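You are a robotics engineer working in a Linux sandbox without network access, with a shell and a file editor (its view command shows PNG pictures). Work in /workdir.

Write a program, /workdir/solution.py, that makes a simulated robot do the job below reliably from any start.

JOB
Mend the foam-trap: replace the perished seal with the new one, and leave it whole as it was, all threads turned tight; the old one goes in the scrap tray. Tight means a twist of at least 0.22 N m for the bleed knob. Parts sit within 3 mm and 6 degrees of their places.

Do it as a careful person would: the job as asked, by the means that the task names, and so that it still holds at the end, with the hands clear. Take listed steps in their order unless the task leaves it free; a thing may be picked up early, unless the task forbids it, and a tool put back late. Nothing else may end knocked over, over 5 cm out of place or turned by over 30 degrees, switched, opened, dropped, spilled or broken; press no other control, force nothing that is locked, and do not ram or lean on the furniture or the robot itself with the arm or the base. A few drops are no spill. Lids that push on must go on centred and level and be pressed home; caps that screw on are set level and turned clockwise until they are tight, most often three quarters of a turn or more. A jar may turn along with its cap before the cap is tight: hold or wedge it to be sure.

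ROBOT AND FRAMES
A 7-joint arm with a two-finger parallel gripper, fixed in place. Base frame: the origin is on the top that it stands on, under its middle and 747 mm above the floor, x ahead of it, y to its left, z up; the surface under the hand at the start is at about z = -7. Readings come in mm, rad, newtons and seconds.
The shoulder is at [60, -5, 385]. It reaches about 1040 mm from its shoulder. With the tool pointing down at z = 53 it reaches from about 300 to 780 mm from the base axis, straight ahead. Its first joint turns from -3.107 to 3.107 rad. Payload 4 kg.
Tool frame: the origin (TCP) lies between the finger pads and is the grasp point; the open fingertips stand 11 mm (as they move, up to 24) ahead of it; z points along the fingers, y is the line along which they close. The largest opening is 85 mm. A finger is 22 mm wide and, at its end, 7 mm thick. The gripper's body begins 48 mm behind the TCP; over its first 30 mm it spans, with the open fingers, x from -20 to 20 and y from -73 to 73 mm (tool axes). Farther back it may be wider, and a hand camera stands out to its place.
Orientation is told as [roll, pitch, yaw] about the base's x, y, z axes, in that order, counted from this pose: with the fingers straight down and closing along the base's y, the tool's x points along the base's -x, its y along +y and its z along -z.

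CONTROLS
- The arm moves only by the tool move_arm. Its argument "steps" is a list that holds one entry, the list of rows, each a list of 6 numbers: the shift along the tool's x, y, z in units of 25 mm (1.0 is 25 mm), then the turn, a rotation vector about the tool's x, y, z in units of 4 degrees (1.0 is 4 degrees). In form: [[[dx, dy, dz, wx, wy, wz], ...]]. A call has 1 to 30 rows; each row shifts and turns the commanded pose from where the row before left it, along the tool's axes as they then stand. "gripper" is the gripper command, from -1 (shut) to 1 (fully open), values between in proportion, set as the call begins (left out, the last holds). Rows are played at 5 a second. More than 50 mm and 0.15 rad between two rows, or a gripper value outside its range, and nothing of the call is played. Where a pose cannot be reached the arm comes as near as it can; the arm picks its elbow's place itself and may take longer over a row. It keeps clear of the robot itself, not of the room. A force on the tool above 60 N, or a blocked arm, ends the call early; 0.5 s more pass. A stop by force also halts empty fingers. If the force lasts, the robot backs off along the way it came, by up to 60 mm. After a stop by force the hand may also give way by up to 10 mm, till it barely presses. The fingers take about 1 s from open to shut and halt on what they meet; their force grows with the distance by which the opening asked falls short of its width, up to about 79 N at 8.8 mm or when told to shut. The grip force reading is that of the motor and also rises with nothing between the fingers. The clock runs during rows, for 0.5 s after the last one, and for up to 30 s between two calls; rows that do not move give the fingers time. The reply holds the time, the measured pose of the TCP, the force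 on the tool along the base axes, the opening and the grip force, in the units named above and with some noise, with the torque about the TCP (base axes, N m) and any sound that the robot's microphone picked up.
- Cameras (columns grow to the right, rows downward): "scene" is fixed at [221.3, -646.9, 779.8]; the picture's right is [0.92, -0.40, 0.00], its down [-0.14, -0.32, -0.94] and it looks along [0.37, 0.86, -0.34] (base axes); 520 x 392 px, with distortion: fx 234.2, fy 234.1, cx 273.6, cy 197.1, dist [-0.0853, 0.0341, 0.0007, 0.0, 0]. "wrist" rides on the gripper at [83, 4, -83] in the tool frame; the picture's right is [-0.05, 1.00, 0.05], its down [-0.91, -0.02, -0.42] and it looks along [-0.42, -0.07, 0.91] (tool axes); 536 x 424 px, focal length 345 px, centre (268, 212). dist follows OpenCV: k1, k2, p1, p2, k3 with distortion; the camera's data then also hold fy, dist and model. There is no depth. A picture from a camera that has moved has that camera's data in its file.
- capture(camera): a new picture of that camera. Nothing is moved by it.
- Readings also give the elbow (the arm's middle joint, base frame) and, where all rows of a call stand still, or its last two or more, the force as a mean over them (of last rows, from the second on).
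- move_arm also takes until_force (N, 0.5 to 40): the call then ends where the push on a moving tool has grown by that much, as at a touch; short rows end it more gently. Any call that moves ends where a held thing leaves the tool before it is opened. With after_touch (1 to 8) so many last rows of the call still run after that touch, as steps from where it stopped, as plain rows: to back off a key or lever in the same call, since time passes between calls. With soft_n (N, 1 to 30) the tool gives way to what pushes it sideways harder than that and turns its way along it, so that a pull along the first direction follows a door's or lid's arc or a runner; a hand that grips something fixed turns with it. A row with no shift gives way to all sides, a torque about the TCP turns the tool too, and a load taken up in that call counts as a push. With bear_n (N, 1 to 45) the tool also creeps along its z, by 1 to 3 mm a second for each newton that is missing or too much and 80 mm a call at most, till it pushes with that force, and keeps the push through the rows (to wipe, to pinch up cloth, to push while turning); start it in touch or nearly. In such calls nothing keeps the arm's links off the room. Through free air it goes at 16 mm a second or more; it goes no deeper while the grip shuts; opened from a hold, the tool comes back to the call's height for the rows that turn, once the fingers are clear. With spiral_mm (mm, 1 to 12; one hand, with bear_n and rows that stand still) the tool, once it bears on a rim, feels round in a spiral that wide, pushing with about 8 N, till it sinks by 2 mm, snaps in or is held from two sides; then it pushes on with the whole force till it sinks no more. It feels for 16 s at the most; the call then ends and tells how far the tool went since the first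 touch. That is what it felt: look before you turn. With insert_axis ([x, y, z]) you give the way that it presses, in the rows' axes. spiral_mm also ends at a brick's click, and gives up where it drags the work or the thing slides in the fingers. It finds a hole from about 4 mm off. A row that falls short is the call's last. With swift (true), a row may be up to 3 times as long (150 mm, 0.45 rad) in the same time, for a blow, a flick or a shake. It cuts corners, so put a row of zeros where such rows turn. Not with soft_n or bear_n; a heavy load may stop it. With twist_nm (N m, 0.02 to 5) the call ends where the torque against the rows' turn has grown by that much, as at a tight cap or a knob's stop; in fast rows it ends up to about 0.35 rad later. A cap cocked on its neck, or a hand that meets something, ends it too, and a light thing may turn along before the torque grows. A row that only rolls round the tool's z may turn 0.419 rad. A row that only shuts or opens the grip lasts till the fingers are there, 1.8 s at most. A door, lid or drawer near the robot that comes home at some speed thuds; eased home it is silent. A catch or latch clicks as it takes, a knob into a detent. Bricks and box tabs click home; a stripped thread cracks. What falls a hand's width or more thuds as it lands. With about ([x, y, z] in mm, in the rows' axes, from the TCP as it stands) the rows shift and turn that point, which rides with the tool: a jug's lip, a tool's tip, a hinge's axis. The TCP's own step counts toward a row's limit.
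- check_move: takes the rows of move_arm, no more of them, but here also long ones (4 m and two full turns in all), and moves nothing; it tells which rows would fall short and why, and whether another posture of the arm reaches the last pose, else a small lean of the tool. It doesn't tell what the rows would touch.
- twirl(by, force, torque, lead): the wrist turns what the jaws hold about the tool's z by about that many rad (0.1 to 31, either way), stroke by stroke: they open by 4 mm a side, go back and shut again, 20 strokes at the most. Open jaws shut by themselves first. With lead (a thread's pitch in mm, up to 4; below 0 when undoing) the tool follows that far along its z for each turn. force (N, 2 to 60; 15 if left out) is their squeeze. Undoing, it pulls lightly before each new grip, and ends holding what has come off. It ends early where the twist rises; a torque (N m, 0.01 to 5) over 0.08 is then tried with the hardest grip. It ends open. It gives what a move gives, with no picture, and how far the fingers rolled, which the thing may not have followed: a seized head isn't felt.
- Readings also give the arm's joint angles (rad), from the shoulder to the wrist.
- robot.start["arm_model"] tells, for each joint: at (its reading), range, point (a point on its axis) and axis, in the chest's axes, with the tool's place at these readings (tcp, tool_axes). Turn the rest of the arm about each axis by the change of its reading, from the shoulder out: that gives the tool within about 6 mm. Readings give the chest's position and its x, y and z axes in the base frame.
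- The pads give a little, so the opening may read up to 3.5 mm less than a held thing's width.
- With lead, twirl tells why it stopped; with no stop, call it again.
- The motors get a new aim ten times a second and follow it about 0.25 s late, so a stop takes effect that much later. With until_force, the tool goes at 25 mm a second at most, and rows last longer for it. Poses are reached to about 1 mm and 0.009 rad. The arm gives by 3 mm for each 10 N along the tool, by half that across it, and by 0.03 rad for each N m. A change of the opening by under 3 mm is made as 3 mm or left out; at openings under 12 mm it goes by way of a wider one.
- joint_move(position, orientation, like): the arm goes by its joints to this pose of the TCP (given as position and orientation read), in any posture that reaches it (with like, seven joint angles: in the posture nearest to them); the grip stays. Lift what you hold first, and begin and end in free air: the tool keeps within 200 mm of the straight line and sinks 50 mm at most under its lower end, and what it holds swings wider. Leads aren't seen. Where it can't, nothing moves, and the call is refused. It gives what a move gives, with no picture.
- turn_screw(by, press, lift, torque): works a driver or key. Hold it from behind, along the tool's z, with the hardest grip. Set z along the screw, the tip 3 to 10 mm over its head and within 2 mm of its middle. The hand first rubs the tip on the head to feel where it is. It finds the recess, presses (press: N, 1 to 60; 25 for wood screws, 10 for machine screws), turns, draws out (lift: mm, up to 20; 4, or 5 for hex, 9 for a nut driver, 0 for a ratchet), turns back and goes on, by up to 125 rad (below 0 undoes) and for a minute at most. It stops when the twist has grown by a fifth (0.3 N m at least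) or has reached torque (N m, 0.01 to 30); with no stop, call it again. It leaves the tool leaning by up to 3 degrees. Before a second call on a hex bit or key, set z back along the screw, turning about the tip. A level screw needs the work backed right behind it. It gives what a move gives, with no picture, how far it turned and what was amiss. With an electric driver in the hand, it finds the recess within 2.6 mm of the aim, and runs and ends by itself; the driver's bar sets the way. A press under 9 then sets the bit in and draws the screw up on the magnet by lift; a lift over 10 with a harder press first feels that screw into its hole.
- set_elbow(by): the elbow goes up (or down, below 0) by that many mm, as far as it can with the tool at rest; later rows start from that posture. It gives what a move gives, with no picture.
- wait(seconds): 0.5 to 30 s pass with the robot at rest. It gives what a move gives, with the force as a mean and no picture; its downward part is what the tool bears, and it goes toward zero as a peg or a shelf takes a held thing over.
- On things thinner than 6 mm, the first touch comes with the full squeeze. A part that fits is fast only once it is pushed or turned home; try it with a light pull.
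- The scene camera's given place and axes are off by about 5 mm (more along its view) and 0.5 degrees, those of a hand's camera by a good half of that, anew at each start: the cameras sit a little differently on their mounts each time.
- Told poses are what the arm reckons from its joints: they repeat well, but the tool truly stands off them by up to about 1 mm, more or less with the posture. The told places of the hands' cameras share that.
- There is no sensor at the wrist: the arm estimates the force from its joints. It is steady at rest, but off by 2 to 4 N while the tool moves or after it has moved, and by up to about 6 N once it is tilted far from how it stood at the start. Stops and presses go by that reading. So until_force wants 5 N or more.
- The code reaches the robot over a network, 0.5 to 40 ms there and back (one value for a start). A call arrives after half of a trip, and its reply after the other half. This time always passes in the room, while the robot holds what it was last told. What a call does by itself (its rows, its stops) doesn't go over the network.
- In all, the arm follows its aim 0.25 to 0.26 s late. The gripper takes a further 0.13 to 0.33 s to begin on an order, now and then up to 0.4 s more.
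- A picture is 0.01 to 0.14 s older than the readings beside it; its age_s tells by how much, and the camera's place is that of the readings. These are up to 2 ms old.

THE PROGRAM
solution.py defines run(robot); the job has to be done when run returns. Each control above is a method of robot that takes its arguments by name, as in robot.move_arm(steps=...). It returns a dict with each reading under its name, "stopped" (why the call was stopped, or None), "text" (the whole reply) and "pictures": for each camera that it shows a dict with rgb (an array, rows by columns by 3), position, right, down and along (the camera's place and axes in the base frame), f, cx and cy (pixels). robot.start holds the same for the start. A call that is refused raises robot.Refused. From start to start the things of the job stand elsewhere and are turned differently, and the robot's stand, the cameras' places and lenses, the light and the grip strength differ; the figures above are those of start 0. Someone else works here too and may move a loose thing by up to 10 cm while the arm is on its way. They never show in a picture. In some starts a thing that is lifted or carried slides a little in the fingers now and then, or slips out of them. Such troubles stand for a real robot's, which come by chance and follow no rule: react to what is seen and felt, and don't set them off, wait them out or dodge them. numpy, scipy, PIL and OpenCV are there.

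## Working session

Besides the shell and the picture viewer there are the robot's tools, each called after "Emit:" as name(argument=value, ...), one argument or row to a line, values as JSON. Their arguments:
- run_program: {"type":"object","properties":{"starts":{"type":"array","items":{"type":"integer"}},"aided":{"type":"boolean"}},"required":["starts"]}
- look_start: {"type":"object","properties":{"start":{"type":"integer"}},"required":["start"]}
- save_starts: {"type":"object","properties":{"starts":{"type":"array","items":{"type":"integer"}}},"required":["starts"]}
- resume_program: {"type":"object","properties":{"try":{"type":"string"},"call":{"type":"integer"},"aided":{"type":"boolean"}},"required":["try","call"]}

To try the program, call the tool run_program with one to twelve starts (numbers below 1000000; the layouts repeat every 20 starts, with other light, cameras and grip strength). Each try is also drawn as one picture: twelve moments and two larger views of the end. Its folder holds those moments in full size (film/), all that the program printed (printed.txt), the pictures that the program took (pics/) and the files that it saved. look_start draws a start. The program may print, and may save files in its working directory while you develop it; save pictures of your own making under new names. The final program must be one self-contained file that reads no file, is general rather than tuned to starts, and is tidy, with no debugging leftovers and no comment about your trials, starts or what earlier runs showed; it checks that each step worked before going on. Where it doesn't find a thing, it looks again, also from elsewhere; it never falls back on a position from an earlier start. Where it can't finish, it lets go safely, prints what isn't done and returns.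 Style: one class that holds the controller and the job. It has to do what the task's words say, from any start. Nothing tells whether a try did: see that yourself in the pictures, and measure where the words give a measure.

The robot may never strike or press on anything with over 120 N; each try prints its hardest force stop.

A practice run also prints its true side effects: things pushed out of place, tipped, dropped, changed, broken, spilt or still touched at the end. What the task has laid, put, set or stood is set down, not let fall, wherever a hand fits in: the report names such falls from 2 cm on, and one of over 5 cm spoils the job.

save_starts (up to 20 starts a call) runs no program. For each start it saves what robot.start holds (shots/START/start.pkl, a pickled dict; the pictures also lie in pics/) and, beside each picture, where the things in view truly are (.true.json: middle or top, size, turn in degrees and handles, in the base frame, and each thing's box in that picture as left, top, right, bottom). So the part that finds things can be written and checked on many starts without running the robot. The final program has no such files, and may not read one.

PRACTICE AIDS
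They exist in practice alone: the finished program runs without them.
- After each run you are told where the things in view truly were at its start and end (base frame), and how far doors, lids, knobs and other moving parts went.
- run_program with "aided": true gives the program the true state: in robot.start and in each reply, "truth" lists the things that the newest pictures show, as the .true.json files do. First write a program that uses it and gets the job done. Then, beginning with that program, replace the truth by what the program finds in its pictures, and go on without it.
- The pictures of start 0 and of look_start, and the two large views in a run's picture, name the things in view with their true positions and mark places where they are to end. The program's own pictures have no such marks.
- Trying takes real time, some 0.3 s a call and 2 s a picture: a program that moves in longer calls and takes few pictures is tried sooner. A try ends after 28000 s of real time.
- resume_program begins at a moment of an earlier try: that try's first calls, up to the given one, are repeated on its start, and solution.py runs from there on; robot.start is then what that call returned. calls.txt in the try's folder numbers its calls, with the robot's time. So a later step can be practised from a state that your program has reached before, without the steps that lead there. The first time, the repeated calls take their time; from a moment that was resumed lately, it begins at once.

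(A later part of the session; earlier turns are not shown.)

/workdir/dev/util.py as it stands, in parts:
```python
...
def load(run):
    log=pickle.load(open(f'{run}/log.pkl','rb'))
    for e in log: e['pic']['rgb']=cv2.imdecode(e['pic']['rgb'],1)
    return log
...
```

```bash
cd /workdir && sed -n 420,840p solution.py
```

```text
    pixels = [project(view, points) for view in views]
    bare = sum(sample(colour_mask(v, "wood", wood) * v.open, p) for v, p in zip(views, pixels))
    return bare, sum(sample(v.open, p) for v, p in zip(views, pixels))


def clutter_map(views, cells, wood):
    """The cells that no view shows as table, or that some view shows as a sharp foreign edge."""
    clutter = bare_votes(views, cells, wood)[0] < 0.5
    for view in views:
        foreign = sharp_mask(view, 9) & ~colour_mask(view, "wood", wood)
        clutter |= sample(foreign * view.open, project(view, cells)) > 0.5
    return clutter


def tray_gap(points, middle, turn):
    """How far points lie outside the tray's rim as seen from above; below zero inside it."""
    local = np.abs((points - middle) @ np.array([level(turn), level(turn + np.pi / 2)]).T)
    return (local - [TRAY.length / 2, TRAY.width / 2]).max(-1)


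def tray_rim(turn):
    """Points on the straight stretches of the tray's rim, from its middle, with their tangents."""
    points, tangents = [], []
    for quarter, (out, run) in enumerate([(TRAY.length, TRAY.width), (TRAY.width, TRAY.length)] * 2):
        normal, tangent = level(turn + quarter * np.pi / 2), level(turn + (quarter + 1) * np.pi / 2)
        points += [normal * (out / 2 - 1) + tangent * run * t for t in np.linspace(-0.4, 0.4, 12)]
        tangents += [tangent] * 12
    return np.array(points), np.array(tangents)


def find_tray(views, near, reach, trap, wood):
    """The tray as a patch of its size that is not table, set exactly by its rim's edges."""
    points = grid(at_height(near, trap[2] + TRAY.height), reach + 90, CELL)
    bare, seen = bare_votes(views, points - 8 * UP, wood)
    foreign = ((seen - 2 * bare) / np.maximum(seen, 1)).astype(np.float32)
    allowed = (apart(points, trap) > 95) & (apart(points, near) <= reach)
    patches = []
    for turn in np.radians(np.arange(0, 180, 10)):
        gap = tray_gap(grid(np.zeros(3), 104, CELL), np.zeros(3), turn)
        inside, around = gap < -2, (gap > 6) & (gap < 20)
        kernel = inside / inside.sum() - around / around.sum()
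        patches.append(cv2.filter2D(foreign, -1, kernel / 2, borderType=cv2.BORDER_CONSTANT))
    merit = np.max(patches, 0)
    best = Record(middle=near, turn=0.0, score=0.0)
    for _ in range(3):
        peak = np.unravel_index((merit * allowed).argmax(), merit.shape)
        middles = grid(points[peak], 15, 1.5).reshape(-1, 1, 3)
        for turn in np.radians(np.arange(0, 180, 2)):
            rim, tangents = tray_rim(turn)
            evidence, count = np.sum([edge_score(v, middles + rim, tangents) for v in views], 0)
            score = evidence / (count + 10) * min(2 * merit[peak], 1.0)
            if score.max() > best.score:
                best = Record(middle=at_height(middles[score.argmax(), 0], trap[2]), turn=turn,
                              score=score.max())
        allowed &= apart(points, points[peak]) > 40
    return best


# ---------------------------------------------------------------- the hand's room and reach

def working_grip(part, heading):
    """The grip on a standing part with which it goes onto the rod and off it.

    A grip's points are told from the part's place: `tcp` is where the hand goes, and `foot` and
    `up` are what is to be lowest, and to point up, when the part is set down.
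    """
    axes = attitude(heading, part.lean)
    corner = part.hold * UP - part.inset * level(heading)
    return Record(heading=heading, lean=part.lean, width=2 * part.radius, foot=np.zeros(3), up=UP,
                  tcp=corner + HALF_FINGER * axes[:, 0] - fingertip(2 * part.radius) * axes[:, 2],
                  axis=UP, makeshift=False)


def makeshift_grips(part, axis):
    """Grips that only fetch a part from a cramped place, or give it a quarter turn toward upright."""
    middle = stance(part, axis) + part.height / 2 * axis

    def grip(heading, lean, up=UP, width=2 * part.radius):
        fingers = attitude(heading, lean)[:, 2]
        half = part.height / 2 if abs(up @ axis) > 0.5 else part.radius
        tip = middle + 5 * fingers + max(0.0, half - 30) * up
        tip[2] = max(tip[2], 1.5 + HALF_FINGER * abs(np.sin(lean)))
        return Record(heading=heading, lean=lean, width=width, foot=middle - half * up, up=up,
                      tcp=tip - fingertip(width) * fingers, axis=axis, makeshift=True)

    top, compass = np.arctan2(axis[1], axis[0]), np.arange(12) * np.pi / 6
    if axis[2] > 0.5:
        return [grip(heading, SLANTS[0]) for heading in compass]
    if axis[2] < -0.5:
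        rising, fetches = compass, []
    else:
        rising = [top] if part in ONE_WAY_UP else [top, top + np.pi]
        fetches = [grip(top, 0.0), grip(top + np.pi, 0.0)]
        fetches += [grip(top + turn, lean, width=part.height) for turn in (np.pi / 2, -np.pi / 2)
                    for lean in (0.0, *SLANTS) if part is not TUBE]
    return fetches + [grip(side + turn, lean, level(side))
                      for side in rising for turn, lean in zip((0, np.pi), SLANTS)]


def gape(width):
    """The opening with which the fingers come and go."""
    return min(width + 22, 85.0)


def leeway(part):
    """The room to keep under a carried part, which may slide down as far as the fingers reach."""
    return max(20.0, part.height - part.hold + 6)


def hand_balls(opening):
    """Balls (x, y, z, radius) in the tool's frame that cover the fingers, hand and cameras."""
    pad, tip = opening / 2, fingertip(opening)
    side = [(-6, pad + 4, tip - 5, 7), (6, pad + 4, tip - 5, 7), (0, pad + 8, tip - 30, 13),
            (0, pad + 22, -30, 19), (0, 52, -62, 22), (55, 25, -150, 30)]
    middle = [(0, 0, -120, 42), (-42, 0, -100, 26), (82, 0, -95, 24), (0, 0, -190, 42),
              (0, 0, -250, 45), (0, 0, -310, 55)]
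    return np.array(side + [(x, -y, z, r) for x, y, z, r in side] + middle, float)


def stages(start, end, step):
    """Poses (position, heading, lean), a row apart, that lead from `start` to `end`."""
    turn = abs(end[1] - start[1]) + abs(end[2] - start[2])
    count = int(np.ceil(max(norm(end[0] - start[0]) / step, turn / 0.12, 1)))
    return list(zip(*(np.linspace(first, last, count + 1)[1:] for first, last in zip(start, end))))


def follow(model, joints, position, heading, lean):
    """The arm's joint angles at a pose close by, reached by their least motion; and its elbow."""
    points = np.vstack([model["point"], model["tcp"]]) + SHOULDER[2] * UP
    axes = unit(np.vstack([model["axis"], model["tool_axes"]]))
    for index, change in enumerate(joints - model["at"]):
        turn = cv2.Rodrigues(change * axes[index])[0].T
        points[index:] = points[index] + (points[index:] - points[index]) @ turn
        axes[index:] = axes[index:] @ turn
    way = np.append((position - points[7]) / 1000, cv2.Rodrigues(attitude(heading, lean) @ axes[7:])[0])
    effects = np.hstack([np.cross(axes[:7], points[7] - points[:7]) / 1000, axes[:7]])
    return joints + effects @ np.linalg.solve(effects.T @ effects + 1e-4 * np.eye(6), way), points[3]


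class FoamTrapJob:
    """The controller and the job."""

    def __init__(self, robot):
        self.robot = robot
        self.model = robot.start["arm_model"]
        self.aim, self.aim_axes = np.zeros(3), np.eye(3)    # the pose that the arm was last told
        self.camera_shift, self.camera_turn = np.zeros(3), np.zeros(3)
        self.trap = None                  # where the rod's axis meets the table
        self.wood = self.tray = None
        self.first_views = []             # of the table, before anything was moved
        self.room = None                  # map of the distance from the nearest clutter
        self.duds = []                    # places where the part in hand was sought or set down in vain
        self.misses = []                  # grips that have failed on that part
        self.stack = [OLD_SEAL, FLOAT, TUBE, PLATE, KNOB]
        self.loose = {}                   # part's name -> its part, place and axis off the trap
        self.held = None                  # the gripped part, with its grip in the tool's frame
        self.read(robot.start)

    # ------------------------------------------------------------ controller

    def read(self, reply, trust=1.0):
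        """Take in a reply. Readings are coarse, so the told pose follows them only by `trust`."""
        self.position = np.array(reply["position"], float)
        self.axes = Rotation.from_euler("xyz", reply["orientation"]).as_matrix() @ FINGERS_DOWN
        self.opening = float(reply["gripper_width"])
        self.grip_force = float(reply["finger_force"])
        self.joints = np.array(reply["joint angles"], float)
        self.aim = self.aim + trust * (self.position - self.aim)
        slip = Rotation.from_matrix(self.axes @ self.aim_axes.T).as_rotvec()
        self.aim_axes = Rotation.from_rotvec(trust * slip).as_matrix() @ self.aim_axes
        unwound = azimuth(self.position) + self.joints[6]
        self.heading = unwound + wrap(np.arctan2(self.aim_axes[1, 0], self.aim_axes[0, 0]) - unwound)
        self.lean = np.arcsin(self.aim_axes[2, 0])
        stop = reply["stopped"] or ""
        if self.held and ("left the tool" in stop or not self.grips(self.held.width)):
            self.held = None
            raise InterruptedError("it left the fingers")
        return stop

    def grips(self, width):
        return self.grip_force > 6 and -3 < self.opening - width < 2

    def unwound(self, goal, heading):
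        """A heading in the turn that the wrist reaches without running into its stop."""
        outward = azimuth(self.aim) + wrap(azimuth(goal) - azimuth(self.aim))
        return outward + wrap(heading - outward)

    def strain(self, path):
        """Zero where the arm follows a path with ease; about 1 at a joint's stop, with shoulder,
        elbow or wrist straight, with the elbow far out to the side or the forearm rolled over."""
        joints, pose, strains = self.joints, (self.aim, self.heading, self.lean), []
        low, high = np.transpose(self.model["range"])
        for goal, heading, lean in path:
            for pose in stages(pose, (goal, self.unwound(goal, heading), lean), 40.0):
                joints, elbow = follow(self.model, joints, *pose)
                margin = np.minimum(joints - low, high - joints).min()
                swing = abs((elbow - SHOULDER) @ level(azimuth(pose[0]) + np.pi / 2))
                straight = (([0.25, 0.6, 0.55] - joints[1::2]) / [0.2, 0.4, 0.4]).max()
                rolled = (abs(joints[4]) - 1.2) / 0.8
                strains.append(max(0.0, (0.35 - margin) / 0.3, straight, (swing - 170) / 180, rolled))
        return (max(strains) + strains[-1]) / 2 + 3 * max(0.0, max(strains) - 0.8)

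    def move(self, goal, heading=None, lean=None, step=40.0, **options):
        """Go straight to a pose, `step` mm a row. Tells whether the hand got there unstopped."""
        heading = self.heading if heading is None else self.unwound(goal, heading)
        lean = self.lean if lean is None else lean
        start, turn = self.aim, abs(heading - self.heading) + abs(lean - self.lean)
        square = attitude(self.heading, self.lean)
        skew = Rotation.from_matrix(self.aim_axes @ square.T).as_rotvec()
        poses = [(start, Rotation.from_rotvec(left * unit(skew)).as_matrix() @ square)
                 for left in np.arange(0, norm(skew) - 0.02, 0.12)[::-1]]
        poses += [(place, attitude(*angles))
                  for place, *angles in stages((start, self.heading, self.lean), (goal, heading, lean), step)]
        for first in range(0, len(poses), 30):
            rows = []
            for place, axes in poses[first:first + 30]:
                rotation = Rotation.from_matrix(self.aim_axes.T @ axes).as_rotvec(degrees=True)
                rows.append(np.append((place - self.aim) @ self.aim_axes / 25, rotation / 4).tolist())
                self.aim, self.aim_axes = place, axes
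            reply = self.robot.move_arm(steps=[rows], **options)
            short = bool(reply["stopped"]) or norm(reply["position"] - self.aim) > 4
            if short:
                way = unit(goal - start)
                self.aim = start + way * ((reply["position"] - start) @ way)
            astray = short and (turn > 0.03 or norm(reply["position"] - self.aim) > 2)
            self.read(reply, 1.0 if astray else 0.35)
            if short:
                return False
        return True

    def set_jaws(self, opening, rest=1):
        reply = self.robot.move_arm(steps=[[[0.0] * 6] * rest],
                                    gripper=float(np.clip(opening / 42.5 - 1, -1, 1)))
        self.read(reply, 1.0 if reply["stopped"] else 0.0)

    def look(self):
        """A view from the hand's camera, corrected for how it truly sits on its bracket."""
        view = make_view(self.robot.capture(camera="wrist")["pictures"]["wrist"])
        view.place += self.axes @ self.camera_shift
        view.axes = Rotation.from_rotvec(self.axes @ self.camera_turn).apply(view.axes)
        hide_fingers(view, self.position, self.axes, self.opening)
        return view

    def unfold(self):
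        """Bring the arm, high over the table, into its elbow-up posture with the wrist unwound."""
        outward = azimuth(self.position)
        place = at_height(SHOULDER + level(outward) * np.clip(apart(self.position, SHOULDER), 400, 500), 420)
        try:
            self.read(self.robot.joint_move(
                position=place.tolist(), orientation=[0.0, 0.0, float(wrap(outward + np.pi))],
                like=[float(outward), 0.3, 0.0, 1.4, 0.0, 1.4, 0.0]))
        except self.robot.Refused:
            self.move(place, outward, 0.0)

    def look_from(self, *pose):
        if self.aim[2] < 320:
            self.move(at_height(self.aim, 320))
        self.move(*pose)
        return Record(**vars(self.look()), pose=pose)

    def look_down(self, spot, side, height, lean=0.0):
        """A view from high over a spot, or from as near to that as the arm comes with ease."""
        easy, heading = at_height(SHOULDER + level(azimuth(spot)) * 520, height), azimuth(spot) + side
        place = min(np.linspace(at_height(spot, height), easy, 9),
                    key=lambda at: max(self.strain([(at, heading, lean)]), 0.6) + apart(at, spot) / 900)
        return self.look_from(place, heading, lean)

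    # ------------------------------------------------------------ finding the things

    def find_trap(self):
        """Try each green spot from close by; with none left, sweep the table for more."""
        guesses = [g for picture in self.robot.start["pictures"].values()
                   for g in knob_guesses(make_view(picture))]
        sweep = [SHOULDER + 530 * level(np.clip(azimuth(self.position) + turn, -2.6, 2.6))
                 for turn in (0, 0.7, -0.7, 1.3, -1.3)]
        self.unfold()
        tried = []
        while guesses or sweep:
            if not guesses:
                guesses = knob_guesses(self.look_down(sweep.pop(0), 0.0, 450, 0.15))
                guesses += knob_guesses(make_view(self.robot.capture(camera="scene")["pictures"]["scene"]))
                continue
            guesses.sort(key=lambda guess: guess[0])
            place = guesses.pop()[1]
            if any(apart(place, other) < 50 for other in tried):
                continue
            tried.append(place)
            views = [self.look_down(place, side, 340) for side in (1.2, -1.2)]
            feet = np.array([grid(at_height(place, KNOB.seat + z), 90, 2) for z in (-20, -8, 4, 16)])
            foot, score = likeliest(KNOB, views, feet, UP, None)
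            self.trap = fit_part(KNOB, views, foot, UP, shifts(5, 5, 10)).foot - KNOB.seat * UP
            self.wood = table_chroma(views, self.trap)
            if score > 0.08 and np.mean([sight_plate(v, self.trap, self.wood).match for v in views]) > 0.45:
                return
        raise RuntimeError("the foam-trap was not found")

    def calibrate(self):
        """Look at the top plate from all round and touch it: that fixes the trap and the camera."""
        outward = azimuth(self.trap)
        sightings = []
        for height, side, lean in ((230, -0.8, 0), (230, -2.3, 0), (230, -1.6, LEAN), (300, -2.3, 0),
                                   (300, 0.8, 0), (230, 2.3, 0), (230, 1.6, LEAN), (230, 0.8, 0)):
            self.move(self.trap + height * UP, outward + side, lean)
            sightings.append(Record(**vars(sight_plate(self.look(), self.trap, self.wood)), axes=self.axes))
        usual = np.median([s.match for s in sightings])
        sightings = [s for s in sightings if s.match > max(0.3, 0.65 * usual)]
        if len(sightings) < 5:
            raise RuntimeError("the top of the foam-trap could not be measured")
        foot = solve_mount(sightings, self.trap[2] + PLATE.seat, 20.0)[0]
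        straddle = 2 * KNOB.radius + 10
        touch = foot + (PLATE.height + fingertip(straddle)) * UP
        self.set_jaws(straddle)
        self.move(touch + 8 * UP, outward, 0.0)
        if self.move(touch - 8 * UP, step=1.0, until_force=6):
            raise RuntimeError("the top plate was not felt where it was seen")
        felt = self.position[2] - fingertip(self.opening) - PLATE.height
        foot, self.camera_shift, self.camera_turn = solve_mount(sightings, felt, 0.2)
        self.trap = foot - PLATE.seat * UP
        self.move(touch + 40 * UP)

    def look_around(self, side, out, lean):
        return self.look_down(self.trap + out * level(azimuth(self.trap) + side), side, 400, lean)

    def survey(self):
        """Find the tray and the new seal, looking farther out if need be, and map the table."""
        self.set_jaws(85)
        near = [self.look_around(side, 150, LEAN) for side in (1.75, 0, -1.75)]
        views = near + [self.look_around(side, 0, 0.0) for side in (-0.8, 0.8)]
        self.wood = table_chroma(near, self.trap)

        def found(some, axes=(UP,), least_score=0.28):
            return (self.spot_tray(some, self.trap, 480)
                    and self.spot(NEW_SEAL, some, self.trap, 480, axes, 0.5, least_score))

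        if not (found(near) or found(views)):
            far = [self.look_around(side, 150, LEAN + 0.25) for side in (2.3, 1.4, 0.6, -0.6, -1.4, -2.3)]
            views += far
            if not (found(far) or found(views) or found(views, resting_axes(NEW_SEAL), 0.2)):
                raise RuntimeError("the new seal or the scrap tray was not found")
            self.unfold()
        cells, seal = grid(self.trap, MAP_REACH, CELL), self.loose[NEW_SEAL.name].place
        seen = bare_votes(views, cells, self.wood)[1] > 0.5
        known = ((apart(cells, self.trap) < 115) | (apart(cells, seal) < 35) | (self.off_tray(cells) < 25)
                 | ndimage.binary_fill_holes(seen) & ~seen)
        clutter = clutter_map(near, cells, self.wood) & clutter_map(views, cells, self.wood) & ~known
        self.room = ndimage.distance_transform_edt(~ndimage.binary_opening(clutter, np.ones((3, 3)))) * CELL
        for view in views:
            hide(view, circle(seal + 6 * UP, 32))
        self.first_views = views

    def survey_again(self):
        """New views from the places of the first ones, without the trap."""
        self.set_jaws(85)
        views = [self.look_from(*first.pose) for first in self.first_views]
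        for view in views:
            hide(view, np.vstack([circle(self.trap, 45), circle(self.trap + 200 * UP, 34)]))
        return views

    def off_tray(self, points):
        return tray_gap(points, self.tray.middle, self.tray.turn)

    def spot_tray(self, views, near, reach):
        tray = find_tray(views, near, reach, self.trap, self.wood)
        if tray.score > 0.33:
            self.tray = tray
        return tray.score > 0.33

    def spot(self, part, views, near, reach, axes, least_merit, least_score=0.1):
        """Look for a part at rest on the table or in the tray, and note its place if it is there.

        Where the place is all but known the outline is enough; a wider search wants the colour too.
        """
        places = grid(at_height(near, self.trap[2]), reach, 3.0 if reach > 150 else 1.4).reshape(-1, 3)
        places[:, 2] += TRAY.floor * (self.off_tray(places) < 0)
        wide = reach > 50
        if wide:
            taken = [thing.place for thing in self.loose.values() if thing.part is not part]
            for other in taken + self.duds + [self.trap]:
                places = places[apart(places, other) > 30]
            if self.room is not None:
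                fringe = circle(0, 36) if part in VIVID else np.zeros(3)
                places = places[self.room_at(places[:, None] + fringe).max(1) > part.radius]
            places = places[stands_out(part, views, places, self.wood)]
        thing = find_part(part, views, places, axes, self.wood, 0.3 * wide)
        found = thing.merit > least_merit and thing.score > least_score
        if found:
            self.loose[part.name] = thing
        return found

    def spot_again(self, thing):
        """Look for a part close to where it was; one that may have fallen, in every way it can lie."""
        part, views = thing.part, [self.look()]
        if thing.fallen:
            return any(self.spot(part, views, thing.place, reach, resting_axes(part), least_merit)
                       for reach, least_merit in ((4, 0.85), (15 + part.height / 4, 0.5)))
        return any(self.spot(part, views, thing.place, reach, [UP], 0.66) for reach in (8, 120))

    def spot_on_rod(self, part, view, play=0.3, least_match=0.25):
        """How far over its seat a part is seen on the rod; None if it is not there."""
        feet = self.trap + np.outer(part.seat + np.arange(-3, 14, 0.5), UP)
        foot, _ = likeliest(part, [view], feet, UP, self.wood, 0.0)
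        fit = fit_part(part, [view], foot, UP, shifts(play, play, 4))
        coloured = part is TUBE or colour_share(part, [view], fit.foot, UP, self.wood) > 0.2
        return fit.foot[2] - self.trap[2] - part.seat if coloured and fit.match > least_match else None

    def search(self, part):
        """Find a part again that is not where it was: on the rod, or anywhere on the table."""
        self.loose.pop(part.name, None)
        if part in self.stack:
            self.stack.remove(part)
        self.set_jaws(85)
        if self.spot_on_rod(part, self.look_down(self.trap, 1.2, 320), 2.0, 0.4) is not None:
            self.stack.append(part)
            return
        for _ in range(2):
            views = self.survey_again()
            self.spot_tray(views, self.tray.middle, 150)
            changes = [news(*pair, self.trap[2]) for pair in zip(views, self.first_views)]
            if self.spot(part, changes, self.trap, 560, resting_axes(part), 0.31, least_score=0.06):
                return
            self.duds.clear()
```

```bash
cd /workdir && sed -n 840,1261p solution.py
```

```text
            self.duds.clear()
        raise RuntimeError(f"the {part.name} is lost")

    # ------------------------------------------------------------ keeping clear

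    def room_at(self, points):
        return sample(self.room, ((points - self.trap)[..., 1::-1] + MAP_REACH) / CELL)

    def balls(self, position, heading, lean, opening):
        """The hand at a pose, and what it holds, as balls in the base frame."""
        balls = hand_balls(opening)
        if self.held:
            radius, slide = self.held.part.radius, leeway(self.held.part) - 20
            balls = np.vstack([balls, np.append(self.held.foot + (radius - slide) * self.held.up, radius)])
        return np.column_stack([position + balls[:, :3] @ attitude(heading, lean).T, balls[:, 3]])

    def gaps(self, balls, target=None):
        """How far each ball is beside and above each thing: first the clutter, then the known
        things other than a part that is reached for."""
        middles = balls[..., :3]
        things = [(self.room_at(middles), CLUTTER_HEIGHT),
                  (np.abs(self.off_tray(middles)), TRAY.height)]
        tiers = BODY + [(part.radius, part.seat + part.height) for part in self.stack]
        things += [(apart(middles, self.trap) - radius, top) for radius, top in tiers]
        things += [(apart(middles, thing.place) - thing.part.radius, thing.part.height)
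                   for thing in self.loose.values() if thing.part is not target]
        rise = middles[..., 2] - self.trap[2]
        return np.array([(beside, rise - top) for beside, top in things]).swapaxes(0, 1) - balls[..., 3]

    def awkwardness(self, part, pose, width, entry):
        """How cramped the hand is at a pose and how strained the arm, coming from `entry` above."""
        position, heading, lean = pose
        gaps = self.gaps(np.vstack([self.balls(*pose, opening) for opening in (width, gape(width))]), part)
        cramp = (max(0.0, 30 - gaps[0, 0].min()) / 22) ** 2
        if apart(position, self.trap) > 25:
            cramp += (max(0.0, 12 - gaps.max(0)[1:].min()) / 10) ** 2
        if abs(lean) < 0.2:
            turn = 0.3 * abs(wrap(heading - azimuth(position)))
        else:
            turn = 0.08 * abs(self.unwound(position, heading) - self.heading)
        path = self.route(position + entry * UP, heading, lean) + [pose]
        carried_high = self.held is not None and path[0][0][2] >= HIGH
        return 1.5 * self.strain(path) + turn + cramp + carried_high

    def best_grip(self, part, place, axis, entry):
        """The least awkward grip; one that only fetches the part has to be better by far."""
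        grips = [working_grip(part, azimuth(place) + side) for side in SIDES if axis[2] > 0.5]
        if part not in self.stack:
            grips += makeshift_grips(part, axis)
        for grip in grips:
            misses = sum(abs(wrap(miss.heading - grip.heading)) + abs(miss.lean - grip.lean) < 0.3
                         for miss in self.misses)
            grip.cost = 1.5 * (grip.makeshift * grip.up[2] + misses) + self.awkwardness(
                part, (place + grip.tcp, grip.heading, grip.lean), grip.width, entry)
        return min(grips, key=lambda grip: grip.cost)

    def best_heading(self, foot, entry):
        """The cost and heading with which best to bring the held part down on `foot`, leaving it handy."""
        def cost(heading):
            part, pose = self.held.part, self.carry_pose(foot, heading)
            axis = attitude(*pose[1:]) @ self.held.axis
            later = self.best_grip(part, foot, axis, entry).cost if axis[2] < 0.5 else 0.0
            return self.awkwardness(part, pose, self.held.width, entry) + later

        return min((cost(heading), heading) for heading in azimuth(foot) + SIDES)

    def free_spots(self):
        """Places near the trap and in easy reach, the best first, each with the room that it lacks."""
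        spots = grid(self.trap, 320, 10).reshape(-1, 3)
        gaps = [self.room_at(spots) - 130, apart(spots, self.trap) - 175, self.off_tray(spots) - 90,
                90 - np.abs(apart(spots, SHOULDER) - 520)]
        gaps += [apart(spots, thing.place) - 115 for thing in self.loose.values()]
        gaps += [apart(spots, dud) - 80 for dud in self.duds]
        lack = (apart(spots, self.trap) / 110) ** 4 - np.minimum(gaps, 0).sum(0)
        for _ in range(4):
            best = lack.argmin()
            yield spots[best], lack[best]
            lack[apart(spots, spots[best]) < 80] = np.inf

    def route(self, goal, heading, lean):
        """The corners of a path over what is in the way: a low one, unless the arm would strain."""
        places = np.linspace(at_height(self.aim, 0), at_height(goal, 0), 25)
        poses = list(zip(places, np.linspace(self.heading, self.unwound(goal, heading), 25),
                         np.linspace(self.lean, lean, 25)))
        beside, above = self.gaps(np.array([self.balls(*pose, self.opening) for pose in poses]))
        needed = ((beside < 12) * (12 - above)).max((0, 2))
        heights = np.maximum(np.linspace(self.aim[2], goal[2], 25), needed)
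        if not self.held:
            heights = np.maximum(heights, min(heights.max(), 200))
        corners = [0]
        while corners[-1] < 24:
            ahead = np.arange(corners[-1] + 1, 25)
            slopes = (heights[ahead] - heights[corners[-1]] - 4) / (ahead - corners[-1])
            corners.append(ahead[slopes.argmax()])
        low = [(at_height(places[i], heights[i]), *poses[i][1:]) for i in corners]
        low = low[int(heights[0] == self.aim[2]):] + [(goal, heading, lean)] * int(heights[-1] > goal[2])
        high = [(at_height(places[i], HIGH), *poses[i][1:]) for i in (0, 24)] + [(goal, heading, lean)]
        effort = self.strain(low)
        return high if effort > 0.7 and self.strain(high) < effort - 0.2 else low

    def travel(self, *pose):
        """Go to a pose clear of everything, feeling the way where the map leaves no room for the
        hand. If the arm falls short, it backs off, unfolds and goes once more."""
        cramped = self.gaps(self.balls(*pose, self.opening))[0, 0].min() < 0
        for _ in range(2):
            for corner in self.route(*pose):
                last = (self.aim, self.heading, self.lean)
                if not self.move(*corner, **({"until_force": 15} if cramped else {})):
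                    break
            else:
                return
            self.move(*last)
            self.move(at_height(self.aim, max(self.aim[2], HIGH)))
            self.unfold()
        raise InterruptedError("the arm does not reach where it has to")

    # ------------------------------------------------------------ taking a part

    def close_on(self, part, place, grip):
        """Come down round a part from right above it, and close on it."""
        self.misses.append(grip)
        self.move(place + grip.tcp, step=5.0, until_force=10)
        if (self.position - place - grip.tcp)[2] > 4:
            raise InterruptedError("the fingers met something on their way to it")
        self.set_jaws(grip.width - part.squeeze)
        if self.grip_force < 16:
            self.set_jaws(grip.width - part.squeeze - 3)
        self.note_grip(part, place, grip)
        self.misses.clear()

    def note_grip(self, part, place, grip):
        if not self.grips(grip.width):
            raise InterruptedError("the fingers missed it")
        self.held = Record(part=part, width=grip.width, makeshift=grip.makeshift,
                           axis=grip.axis @ self.aim_axes, up=unit(grip.up @ self.aim_axes * [1, 0, 1]),
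                           foot=(place + grip.foot - self.aim) @ self.aim_axes * [1, 0, 1])

    def inspect_grip(self):
        """See how the held part sits, and tell whether it has slid or tipped between the pads.

        One picture tells a shift across the line of sight well, but depth and tip poorly: those
        are taken from it only where the part has plainly moved.
        """
        part, views = self.held.part, [self.look()]
        foot, axis, sideways = self.held_foot(), self.axes @ self.held.up, self.axes[:, 1]
        ray = unit(foot + part.height * axis - views[0].place)
        across = np.cross(sideways, ray)
        freedoms = np.array([[*2 * across, 0, 0, 0], [*sideways, 0, 0, 0], [*3 * ray, 0, 0, 0],
                             [0, 0, 0, *sideways / 40]])

        def guess(tip):
            tipped = Rotation.from_rotvec(tip * sideways).apply(axis)
            middle = foot + (part.hold + 8) * (axis - tipped) - (leeway(part) - 20) / 2 * UP
            feet = grid(middle, 7 + 0.35 * leeway(part), 0.8, across, ray)
            return (*likeliest(part, views, feet, tipped, self.wood, 0.0), tipped)

        fit = fit_part(part, views, guess(0.0)[0], axis, freedoms[:3])
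        if fit.match < 0.5 or abs((fit.foot - foot) @ across) > 2:
            start, _, tipped = max(map(guess, np.radians(np.arange(-12, 13, 3))), key=lambda found: found[1])
            other = fit_part(part, views, start, tipped, freedoms)
            if other.match > fit.match + 0.2:
                fit = other
        if fit.match < 0.3:
            return False
        slide = (fit.foot - foot) @ across
        moved = abs(slide) > 2 or abs((fit.foot - foot) @ ray) > 4.5 or norm(fit.axis - axis) > 0.07
        if not moved:
            fit.foot, fit.axis = foot + slide * across, axis
        self.held.foot = (fit.foot - self.position) @ self.axes * [1, 0, 1]
        self.held.up = unit(fit.axis @ self.axes * [1, 0, 1])
        return moved or abs(slide) > 1.2

    def carry_pose(self, foot, heading):
        """The hand's pose that stands the held part upright on `foot`."""
        lean = np.arctan2(self.held.up[0], -self.held.up[2])
        return foot - attitude(heading, lean) @ self.held.foot, heading, lean

    def held_foot(self):
        return self.position + self.axes @ self.held.foot

    def held_height(self):
        """How high over the table the held part's foot is."""
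        return self.held_foot()[2] - self.trap[2]

    def lift_clear(self):
        """Raise the held part till it is higher than the rod."""
        return self.move(self.aim + (ROD_TOP + leeway(self.held.part) - self.held_height()) * UP, step=10)

    def reach_knob(self, grip):
        """Set the open fingers round the knob; tells how far over its seat that is seen."""
        rise = self.spot_on_rod(KNOB, self.look())
        if rise is None:
            raise InterruptedError("it is not on the rod")
        self.move(self.trap + (KNOB.seat + rise) * UP + grip.tcp, grip.heading, 0.0, step=15)
        return rise

    def unscrew(self, grip):
        """Turn the knob till it comes off its thread."""
        for _ in range(9):
            self.reach_knob(grip)
            if "come off" in self.read(self.robot.twirl(by=-20, force=50, torque=1.5, lead=-THREAD.pitch)):
                self.note_grip(KNOB, self.position - grip.tcp, grip)
                return
        raise RuntimeError("the bleed knob does not come off")

    def take_off(self, part):
        """Draw the topmost part off the rod."""
        place, entry = self.trap + part.seat * UP, ROD_TOP + 25 - part.seat - part.hold
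        self.set_jaws(gape(2 * part.radius))
        grip = self.best_grip(part, place, UP, entry)
        self.travel(place + grip.tcp + entry * UP, grip.heading, grip.lean)
        if part is KNOB:
            self.unscrew(grip)
        else:
            self.close_on(part, place, grip)
        if not self.lift_clear():
            raise InterruptedError("it sticks on the rod")
        self.stack.remove(part)

    def pick_up(self, part):
        """Take a part from the table, once a look from right above finds it under the fingers.
        One that has fallen over is first turned and set down again until it stands."""
        for _ in range(12):
            thing = self.loose[part.name]
            entry = 22 + (max(part.height, 2 * part.radius) if thing.fallen else part.height - part.hold)
            grip = self.best_grip(part, thing.place, thing.axis, entry)
            self.set_jaws(gape(grip.width))
            self.travel(thing.place + grip.tcp + entry * UP, grip.heading, grip.lean)
            if not self.spot_again(thing):
                self.duds.append(thing.place)
                self.search(part)
                continue
            seen = self.loose[part.name]
            if apart(seen.place, thing.place) < 6 and norm(seen.axis - thing.axis) < 0.25:
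                self.move(seen.place + grip.tcp + (entry - 12) * UP)
                self.close_on(part, seen.place, grip)
                del self.loose[part.name]
                self.duds.clear()
                if not grip.makeshift:
                    self.move(self.aim + (leeway(part) + 10) * UP, step=15)
                    return
                self.move(self.aim + 70 * UP, step=15)
                self.park(part)
        raise RuntimeError(f"the {part.name} could not be picked up")

    # ------------------------------------------------------------ putting a part

    def let_go(self):
        """Open the fingers and draw them up clear of the part."""
        held, self.held = self.held, None
        self.set_jaws(gape(held.width))
        self.move(self.aim + (held.part.height - held.part.hold + 22) * UP, step=15)

    def set_down(self, part, place):
        """Lower the held part till it stands, let go, and see that it stays.

        One that lands early has met something or has slid in the fingers; a second place tells which.
        """
        makeshift = self.held.makeshift
        landed = not self.move(at_height(self.aim, place[2]), step=2.5, until_force=6)
        early = (self.held_foot() - place)[2]
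        if not landed or early > (25 if makeshift else 14):
            self.held.foot -= landed * early * self.held.up
            self.duds.append(place)
            raise InterruptedError("it found no footing")
        self.let_go()
        if not self.spot_again(Record(part=part, place=place, fallen=makeshift)):
            raise InterruptedError("it did not stay where it was put")

    def park(self, part):
        options = []
        for place, lack in self.free_spots():
            cost, heading = self.best_heading(place, 45)
            options.append((cost + lack / 40, heading, place))
            if cost < 1.2:
                break
        _, heading, place = min(options, key=lambda option: option[0])
        self.travel(*self.carry_pose(place + 45 * UP, heading))
        self.set_down(part, place)

    def set_aside(self):
        """Lift the held part clear of wherever it is, and park it."""
        part = self.held.part
        self.lift_clear()
        if part in self.stack:
            self.stack.remove(part)
        self.park(part)

    def scrap(self, part):
        """Lay a part in the tray, once a look from right above finds the tray under it."""
        for _ in range(4):
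            place = self.tray.middle + TRAY.floor * UP
            _, heading = self.best_heading(place, 45)
            for above in (45, 150):
                self.travel(*self.carry_pose(place + above * UP, heading))
                if self.spot_tray([self.look()], place, 130):
                    break
            else:
                break
            if apart(self.tray.middle, place) < 10:
                self.set_down(part, place)
                return
        self.tray.score = 0.0
        raise InterruptedError("the scrap tray is not where it was")

    def slide_down(self, rest):
        """Lower the held part over the rod's tip and along it; tell whether it stops at `rest`."""
        for depth, step, force in ((ROD_TOP - 9, 2.0, 9), (rest + 10, 5.0, 16), (rest - 12, 2.0, 12)):
            way = depth - self.held_height()
            if way < -1 and not self.move(self.aim + way * UP, step=step, until_force=force):
                return self.held_height() < rest + self.held.part.slack
        return False

    def thread_bites(self):
        """Start the held knob on its thread, and tell by a light pull whether that has taken."""
        foot, heading = self.aim + self.aim_axes @ self.held.foot, self.heading
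        self.move(*self.carry_pose(foot, heading - 1.0))
        if not self.move(self.aim + 7 * UP, step=1.5, until_force=10):
            return True
        self.move(*self.carry_pose(foot + 3 * UP, heading))
        return False

    def fit(self, part):
        """Thread a part onto the rod and down to its seat, feeling round wherever it catches."""
        rest = part.seat + (THREAD.length if part is KNOB else 0)
        _, heading = self.best_heading(self.trap + rest * UP, ROD_TOP + leeway(part) - rest)
        self.travel(*self.carry_pose(self.trap + (ROD_TOP + leeway(part)) * UP, heading))
        self.inspect_grip()
        self.move(*self.carry_pose(self.trap + (ROD_TOP + 6) * UP, heading), step=5, until_force=10)
        caught, nudges = np.inf, []
        while not (self.slide_down(rest) and (part is not KNOB or self.thread_bites())):
            afresh = self.held_height() < caught - 4
            if afresh:
                caught = self.held_height()
                nudges = list(np.diff([np.zeros(3), *circle(0, 1.1, 6), *circle(0, 2.2, 11)], axis=0))
            self.move(self.aim + 4 * UP)
            if afresh and self.inspect_grip():
                self.move(*self.carry_pose(self.trap + self.held_height() * UP, heading))
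            elif nudges:
                self.move(self.aim + nudges.pop(0))
            else:
                raise InterruptedError("it does not go down to its seat")
        self.let_go()
        self.stack.append(part)
        seen = fit_part(part, [self.look()], self.trap + rest * UP, UP, shifts(1.5, 1.5, 0.3))
        self.move(at_height(self.aim, max(self.aim[2], self.trap[2] + ROD_TOP + 45)), step=20)
        if seen.match < 0.25 and self.spot_on_rod(part, self.look(), 1.5) is None:
            raise InterruptedError("it is not seen on its seat")

    def tighten(self):
        """Turn the knob down till it takes the twist and is seen to sit on the top plate."""
        grip, stop = working_grip(KNOB, azimuth(self.trap)), ""
        for _ in range(9):
            if self.reach_knob(grip) < 2.5 and "rose to the torque" in stop:
                self.set_jaws(gape(grip.width))
                return
            stop = self.read(self.robot.twirl(by=20, force=30, torque=TIGHT, lead=THREAD.pitch))
        raise InterruptedError("it does not turn tight")

    def screw_on(self, part):
        self.fit(part)
        self.tighten()

    # ------------------------------------------------------------ the job

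    def transfer(self, part, put):
        """Take a part and put it somewhere; after a setback, find it and start afresh."""
        aside = False
        for _ in range(8):
            try:
                if aside:
                    self.set_aside()
                    if put == self.park:
                        return
                if not (self.tray.score or self.spot_tray(self.survey_again(), self.trap, 480)):
                    raise RuntimeError("the scrap tray is lost")
                (self.take_off if part in self.stack else self.pick_up)(part)
                put(part)
                return
            except InterruptedError as setback:
                print(f"The {part.name}: {setback}; trying again.")
                aside = self.held is not None
                if not aside:
                    self.search(part)
                thing = self.loose.get(part.name)
                if part is OLD_SEAL and thing and self.off_tray(thing.place) < -10:
                    return
        raise RuntimeError(f"the {part.name} could not be put in its place")

    def mend(self):
        """Do the whole job; where that fails, let go safely and tell what is left."""
        steps = [(part, self.park, "taken off") for part in (KNOB, PLATE, TUBE, FLOAT)]
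        steps += [(OLD_SEAL, self.scrap, "put in the scrap tray")]
        steps += [(part, self.fit, "fitted") for part in (NEW_SEAL, FLOAT, TUBE, PLATE)]
        steps += [(KNOB, self.screw_on, "screwed tight")]
        try:
            self.find_trap()
            self.calibrate()
            self.survey()
            while steps:
                self.transfer(*steps[0][:2])
                steps.pop(0)
            print("The foam-trap is mended.")
        except (RuntimeError, self.robot.Refused) as trouble:
            print(f"Stopped: {trouble}.")
            print("Not done:", ", ".join(f"{part.name} {result}" for part, _, result in steps))
        self.withdraw()

    def withdraw(self):
        """Set down what the fingers still hold, and take the hand up out of the way."""
        with suppress(InterruptedError, RuntimeError):
            if self.held:
                self.set_aside()
        with suppress(InterruptedError):
            if self.held:
                self.move(self.aim - (self.held_height() + 10) * UP, step=4.0, until_force=8)
                self.let_go()
        self.move(at_height(self.aim, max(self.aim[2], HIGH)))


def run(robot):
    FoamTrapJob(robot).mend()
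```

```bash
cd /workdir && cat dev/chk.py && python dev/chk.py 028; cat dev/build.sh; cat dev/main2.py
```

```text
# per try: the old seal after it was laid in the tray, and the new seal after it was let go on the rod
import sys,glob,json,cv2,numpy as np
ims=[]
for run in sorted(glob.glob('runs/%s*'%sys.argv[1])):
    fs=sorted(glob.glob(run+'/pics/*_wrist.png')); J=[json.load(open(f[:-4]+'.json')) for f in fs]
    P=np.array([j['position'] for j in J]); A=np.array([j['along'] for j in J])
    hit=P[-1]+A[-1]*190
    def blue(f):
        i=cv2.imread(f).astype(int); return ((i[...,0]>i[...,2]*1.6+10)).sum()
    near=[k for k in range(20,len(fs)) if np.hypot(*(P[k]-hit)[:2])<70 and A[k,2]<-0.97 and blue(fs[k])>500]
    k=near[0]
    while k+1 in near: k+=1
    b=[i for i in range(21,len(fs)) if blue(fs[i])>5000][0]
    while blue(fs[b-1])>3000: b-=1
    for i in (b-1,k):
        im=cv2.resize(cv2.imread(fs[i]),(268,212),interpolation=cv2.INTER_AREA); cv2.putText(im,run[-3:]+' '+fs[i][-13:-10],(3,14),0,0.5,(255,255,255),1); ims.append(im)
while len(ims)%6: ims.append(ims[0]*0)
cv2.imwrite('dev/t.png',np.vstack([np.hstack(ims[i:i+6]) for i in range(0,len(ims),6)]))
cd /workdir; cat src/a_vision.py src/b_arm.py src/c_job.py dev/hook.py dev/${1:-main2}.py > solution.py; python -c "import solution"; python -m pyflakes solution.py 2>/dev/null | grep -v redefin
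true
def _main(job):
    job.mend()Traceback (most recent call last):
  File "/workdir/dev/chk.py", line 13, in <module>
    b=[i for i in range(21,len(fs)) if blue(fs[i])>5000][0]
      ~~~~~~~~~~~~~~~~~~~~~~~~~~~~~~~~~~~~~~~~~~~~~~~~~~^^^
IndexError: list index out of range
```

```bash
cd /workdir && ls runs/028_start114 runs/028_start114/film; ls runs/028_start114/pics | head -8; ls runs/028_start114/pics | wc -l; tail -30 runs/028_start114/calls.txt | cut -c1-260; cat dev/hook.py
```

```text
runs/028_start114:
calls.txt
film
film.png
pics
printed.txt
solution.py

runs/028_start114/film:
00_0s.png
01_22s.png
02_39s.png
03_65s.png
04_146s.png
05_270s.png
06_322s.png
07_383s.png
08_450s.png
09_563s.png
10_712s.png
11_830s.png
000_scene.json
000_scene.png
000_wrist.json
000_wrist.png
004_wrist.json
004_wrist.png
007_wrist.json
007_wrist.png
118
244 622.4 s move_arm
245 624.6 s move_arm
246 625.7 s move_arm
247 627.4 s move_arm
248 628.1 s move_arm
249 628.8 s move_arm
250 628.8 s capture
251 630.1 s move_arm
252 632.5 s move_arm
253 634.8 s move_arm
254 636.1 s move_arm
255 637.4 s move_arm
256 638.5 s move_arm
257 638.5 s capture
258 639.2 s move_arm
259 639.2 s capture
260 641.6 s move_arm
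261 712.0 s twirl
262 712.0 s capture
263 718.5 s move_arm
264 719.6 s move_arm
265 788.3 s twirl
266 788.3 s capture
267 794.8 s move_arm
268 795.9 s move_arm
269 825.8 s twirl
270 825.8 s capture
271 827.8 s move_arm
272 828.9 s move_arm
273 830.4 s move_arm


# ---- development logging ----
import pickle as _pk, time as _time, builtins as _b
_OUT = []
def print(*a): _OUT.append(' '.join(str(x) for x in a))
np.set_printoptions(precision=2, suppress=True, linewidth=200)
class _Spy:
    def __init__(s, robot):
        s.r = robot; s.start = {'arm_model': None, **robot.start}; s.Refused = robot.Refused; s.last = robot.start; s.log = []; s.truth = {}; s.n = 0; s.job = None; s.ctx = []
        s.tr(robot.start)
    def tr(s, r):
        for t in r.get('truth', []):
            if 'centre' in t or t['name'] not in s.truth or 'top' in s.truth[t['name']]: s.truth[t['name']] = t
    def __getattr__(s, name):
        def call(**k):
            s.n += 1
            r = getattr(s.r, name)(**k)
            if name == 'capture':
                s.tr(r); j = s.job
                p = dict(r['pictures'][k['camera']]); p['rgb'] = cv2.imencode('.png', np.asarray(p['rgb'], np.uint8))[1]
                s.log.append(dict(n=s.n, cam=k['camera'], pic=p, truth=dict(s.truth), ctx=list(s.ctx), position=j.position, axes=j.axes, opening=j.opening, aim=j.aim,
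                                  shift=j.camera_shift, turn=j.camera_turn, wood=j.wood, trap=j.trap, held=j.held and j.held.part.name))
            elif 'position' in r:
                s.last = r
                skip = ('stopped','text','t','position','orientation','wrist_force','moment','gripper_width','finger_force','joint angles','elbow','chest position','chest axes','truth','pictures','mean force')
                ex = {a: b for a, b in r.items() if a not in skip and not a.startswith('joints allow') and not a.startswith('stopped in')}
                print('    #%d' % s.n, name, r['t'], r['position'], 'F', r['wrist_force'], 'Mz', r['moment'][2], 'w', r['gripper_width'], r['finger_force'], 'q', r['joint angles'], ('STOP ' + r['stopped'][:110]) if r['stopped'] else '', ('EX ' + str(ex)) if ex else '')
            return r
        return call
def _fmt(x):
    if isinstance(x, Record):
        if hasattr(x, 'rims'): return x.name
        if hasattr(x, 'edges'): return 'view'
        return '{' + ' '.join('%s=%s' % (k, _fmt(v)) for k, v in vars(x).items() if k not in ('axes', 'ray')) + '}'
    if isinstance(x, (list, tuple)): return '(' + ','.join(_fmt(y) for y in x) + ')'
    if isinstance(x, np.ndarray) and x.size > 9: return 'arr'
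    if isinstance(x, (float, np.floating)): return '%.2f' % x
    if callable(x): return ''
    return str(x)
_SPY = None
_SNAP = {}
def _restore(job, blob):
    import zlib, base64
    d = _pk.loads(zlib.decompress(base64.b64decode(blob))); P = {p.name: p for p in (KNOB, PLATE, TUBE, FLOAT, NEW_SEAL, OLD_SEAL)}
    d['room'] = d['room'].astype(float); d['stack'] = [P[p.name] for p in d['stack']]
    for t in list(d['loose'].values()) + ([d['held']] if d['held'] else []): t.part = P[t.part.name]
    for t in d['loose'].values():
        if not hasattr(t, 'place'): t.place, t.fallen = t.foot, False
    if d['held'] and not hasattr(d['held'], 'width'): d['held'].width = 2 * d['held'].part.radius
    for k in ('aim', 'aim_axes', 'position', 'axes', 'opening', 'heading', 'lean', 'joints', 'grip_force'): d.pop(k, None)
    vars(job).update(d)
def _true(a):
    for x in a:
        if isinstance(x, Record) and hasattr(x, 'rims'):
            t = _SPY.truth.get(x.name.replace('new ', ''))
            if t: return ' TRUE %s tilt %s' % (np.array(t['centre']) - [0, 0, x.height / 2], t['tilt'])
    return ''
def _intool(j):
    t = _SPY.truth.get(j.held.part.name.replace('new ', ''))
    return 'TOOL %s' % ((np.array(t['centre']) - j.position) @ j.axes) if t else ''
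def _traced(f, name):
    def g(*a, **k):
        args = [x for x in a if not isinstance(x, FoamTrapJob)]
        _SPY.ctx.append(name + ':' + ','.join(x.name for x in args if isinstance(x, Record) and hasattr(x, 'rims')))
        try: r = f(*a, **k)
        finally: _SPY.ctx.pop()
        if name in ('survey', 'transfer', 'pick_up', 'take_off', 'unscrew'): _SNAP[_SPY.n] = _pk.dumps({k: (v.astype(np.uint8 if v.max() < 256 else np.uint16) if k == 'room' else v) for k, v in vars(a[0]).items() if k not in ('robot', 'first_views') and not callable(v)})
        if name in ('inspect_grip', 'note_grip'): print('  ' * len(_SPY.ctx) + '@ HELD', _fmt(a[0].held), 'lean %.1f' % np.degrees(np.arctan2(a[0].held.up[0], -a[0].held.up[2])), 'base', a[0].position + a[0].axes @ a[0].held.foot, _true([a[0].held.part]), _intool(a[0]))
        if not (_SPY.ctx and (_SPY.ctx[-1].startswith(('find_part', 'sight_plate')) or name == 'likeliest' and _SPY.ctx[-1].startswith('inspect'))): print('  ' * len(_SPY.ctx) + '@%d' % _SPY.n, name, _fmt([x for x in args if not isinstance(x, (list, np.ndarray))]), '->', _fmt(r), _true(args))
        return r
    return g
for _n in ('likeliest', 'fit_part', 'find_tray', 'find_part', 'sight_plate'):
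    globals()[_n] = _traced(globals()[_n], _n)
for _n, _f in list(vars(FoamTrapJob).items()):
    if callable(_f) and _n not in ('__init__', 'read', 'move', 'set_jaws', 'look', 'gaps', 'strain', 'route', 'held_foot', 'room_at', 'grips', 'carry_pose', 'held_height', 'travel', 'balls', 'look_down', 'unwound', 'sweep', 'awkwardness', 'off_tray', 'look_from', 'look_around', 'free_spots'):
        setattr(FoamTrapJob, _n, _traced(_f, _n))
def run(robot):
    global _SPY
    _SPY = _Spy(robot); job = _SPY.job = FoamTrapJob(_SPY); t0 = _time.time()
    try:
        _main(job)
    except Exception:
        import traceback; print('CRASH', traceback.format_exc())
    finally:
        _pk.dump(_SNAP, open('snap.pkl', 'wb'))
        _pk.dump(_SPY.log, open('log.pkl', 'wb'))
        open('trace.txt', 'w').write('\n'.join(_OUT) + '\n')
        _b.print('\n'.join(l for l in _OUT if not l.lstrip().startswith(('#', '@')))[-100:])
        _b.print('END %.0f s %d MB' % (_time.time() - t0, __import__('resource').getrusage(0).ru_maxrss / 1000))
```

```bash
cd /workdir && cat > dev/chk2.py <<'EOF'
import glob,json,cv2,numpy as np
T={112:(30,414,-4,277,664),113:(354,290,-9,538,204),114:(426,190,-3,756,115),115:(350,210,-7,625,61),116:(374,166,-1,711,167),117:(429,200,-10,701,164),
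118:(270,569,-7,289,331),119:(584,176,-2,410,89),120:(415,131,-7,594,191),121:(297,369,-4,535,475),122:(398,291,-10,637,436),123:(440,267,-3,689,307)}
ims=[]
for s,(x,y,z,tx,ty) in T.items():
    run='runs/028_start%d'%s
    fs=sorted(glob.glob(run+'/pics/*_wrist.png')); J=[json.load(open(f[:-4]+'.json')) for f in fs]
    P=np.array([j['position'] for j in J])
    tray=[k for k in range(20,len(fs)) if np.hypot(P[k,0]-tx,P[k,1]-ty)<70 and P[k,2]<220][-1]
    near=[k for k in range(tray,len(fs)) if np.hypot(P[k,0]-x,P[k,1]-y)<70 and P[k,2]<260][0]
    for i in (tray,near):
        im=cv2.resize(cv2.imread(fs[i]),(268,212),interpolation=cv2.INTER_AREA); cv2.putText(im,run[-3:]+' '+fs[i][-13:-10],(3,14),0,0.5,(255,255,255),1); ims.append(im)
cv2.imwrite('dev/t.png',np.vstack([np.hstack(ims[i:i+6]) for i in range(0,len(ims),6)]))
EOF
python dev/chk2.py
```

```text
Traceback (most recent call last):
  File "/workdir/dev/chk2.py", line 10, in <module>
    near=[k for k in range(tray,len(fs)) if np.hypot(P[k,0]-x,P[k,1]-y)<70 and P[k,2]<260][0]
         ~~~~~~~~~~~~~~~~~~~~~~~~~~~~~~~~~~~~~~~~~~~~~~~~~~~~~~~~~~~~~~~~~~~~~~~~~~~~~~~~~^^^
IndexError: list index out of range
```

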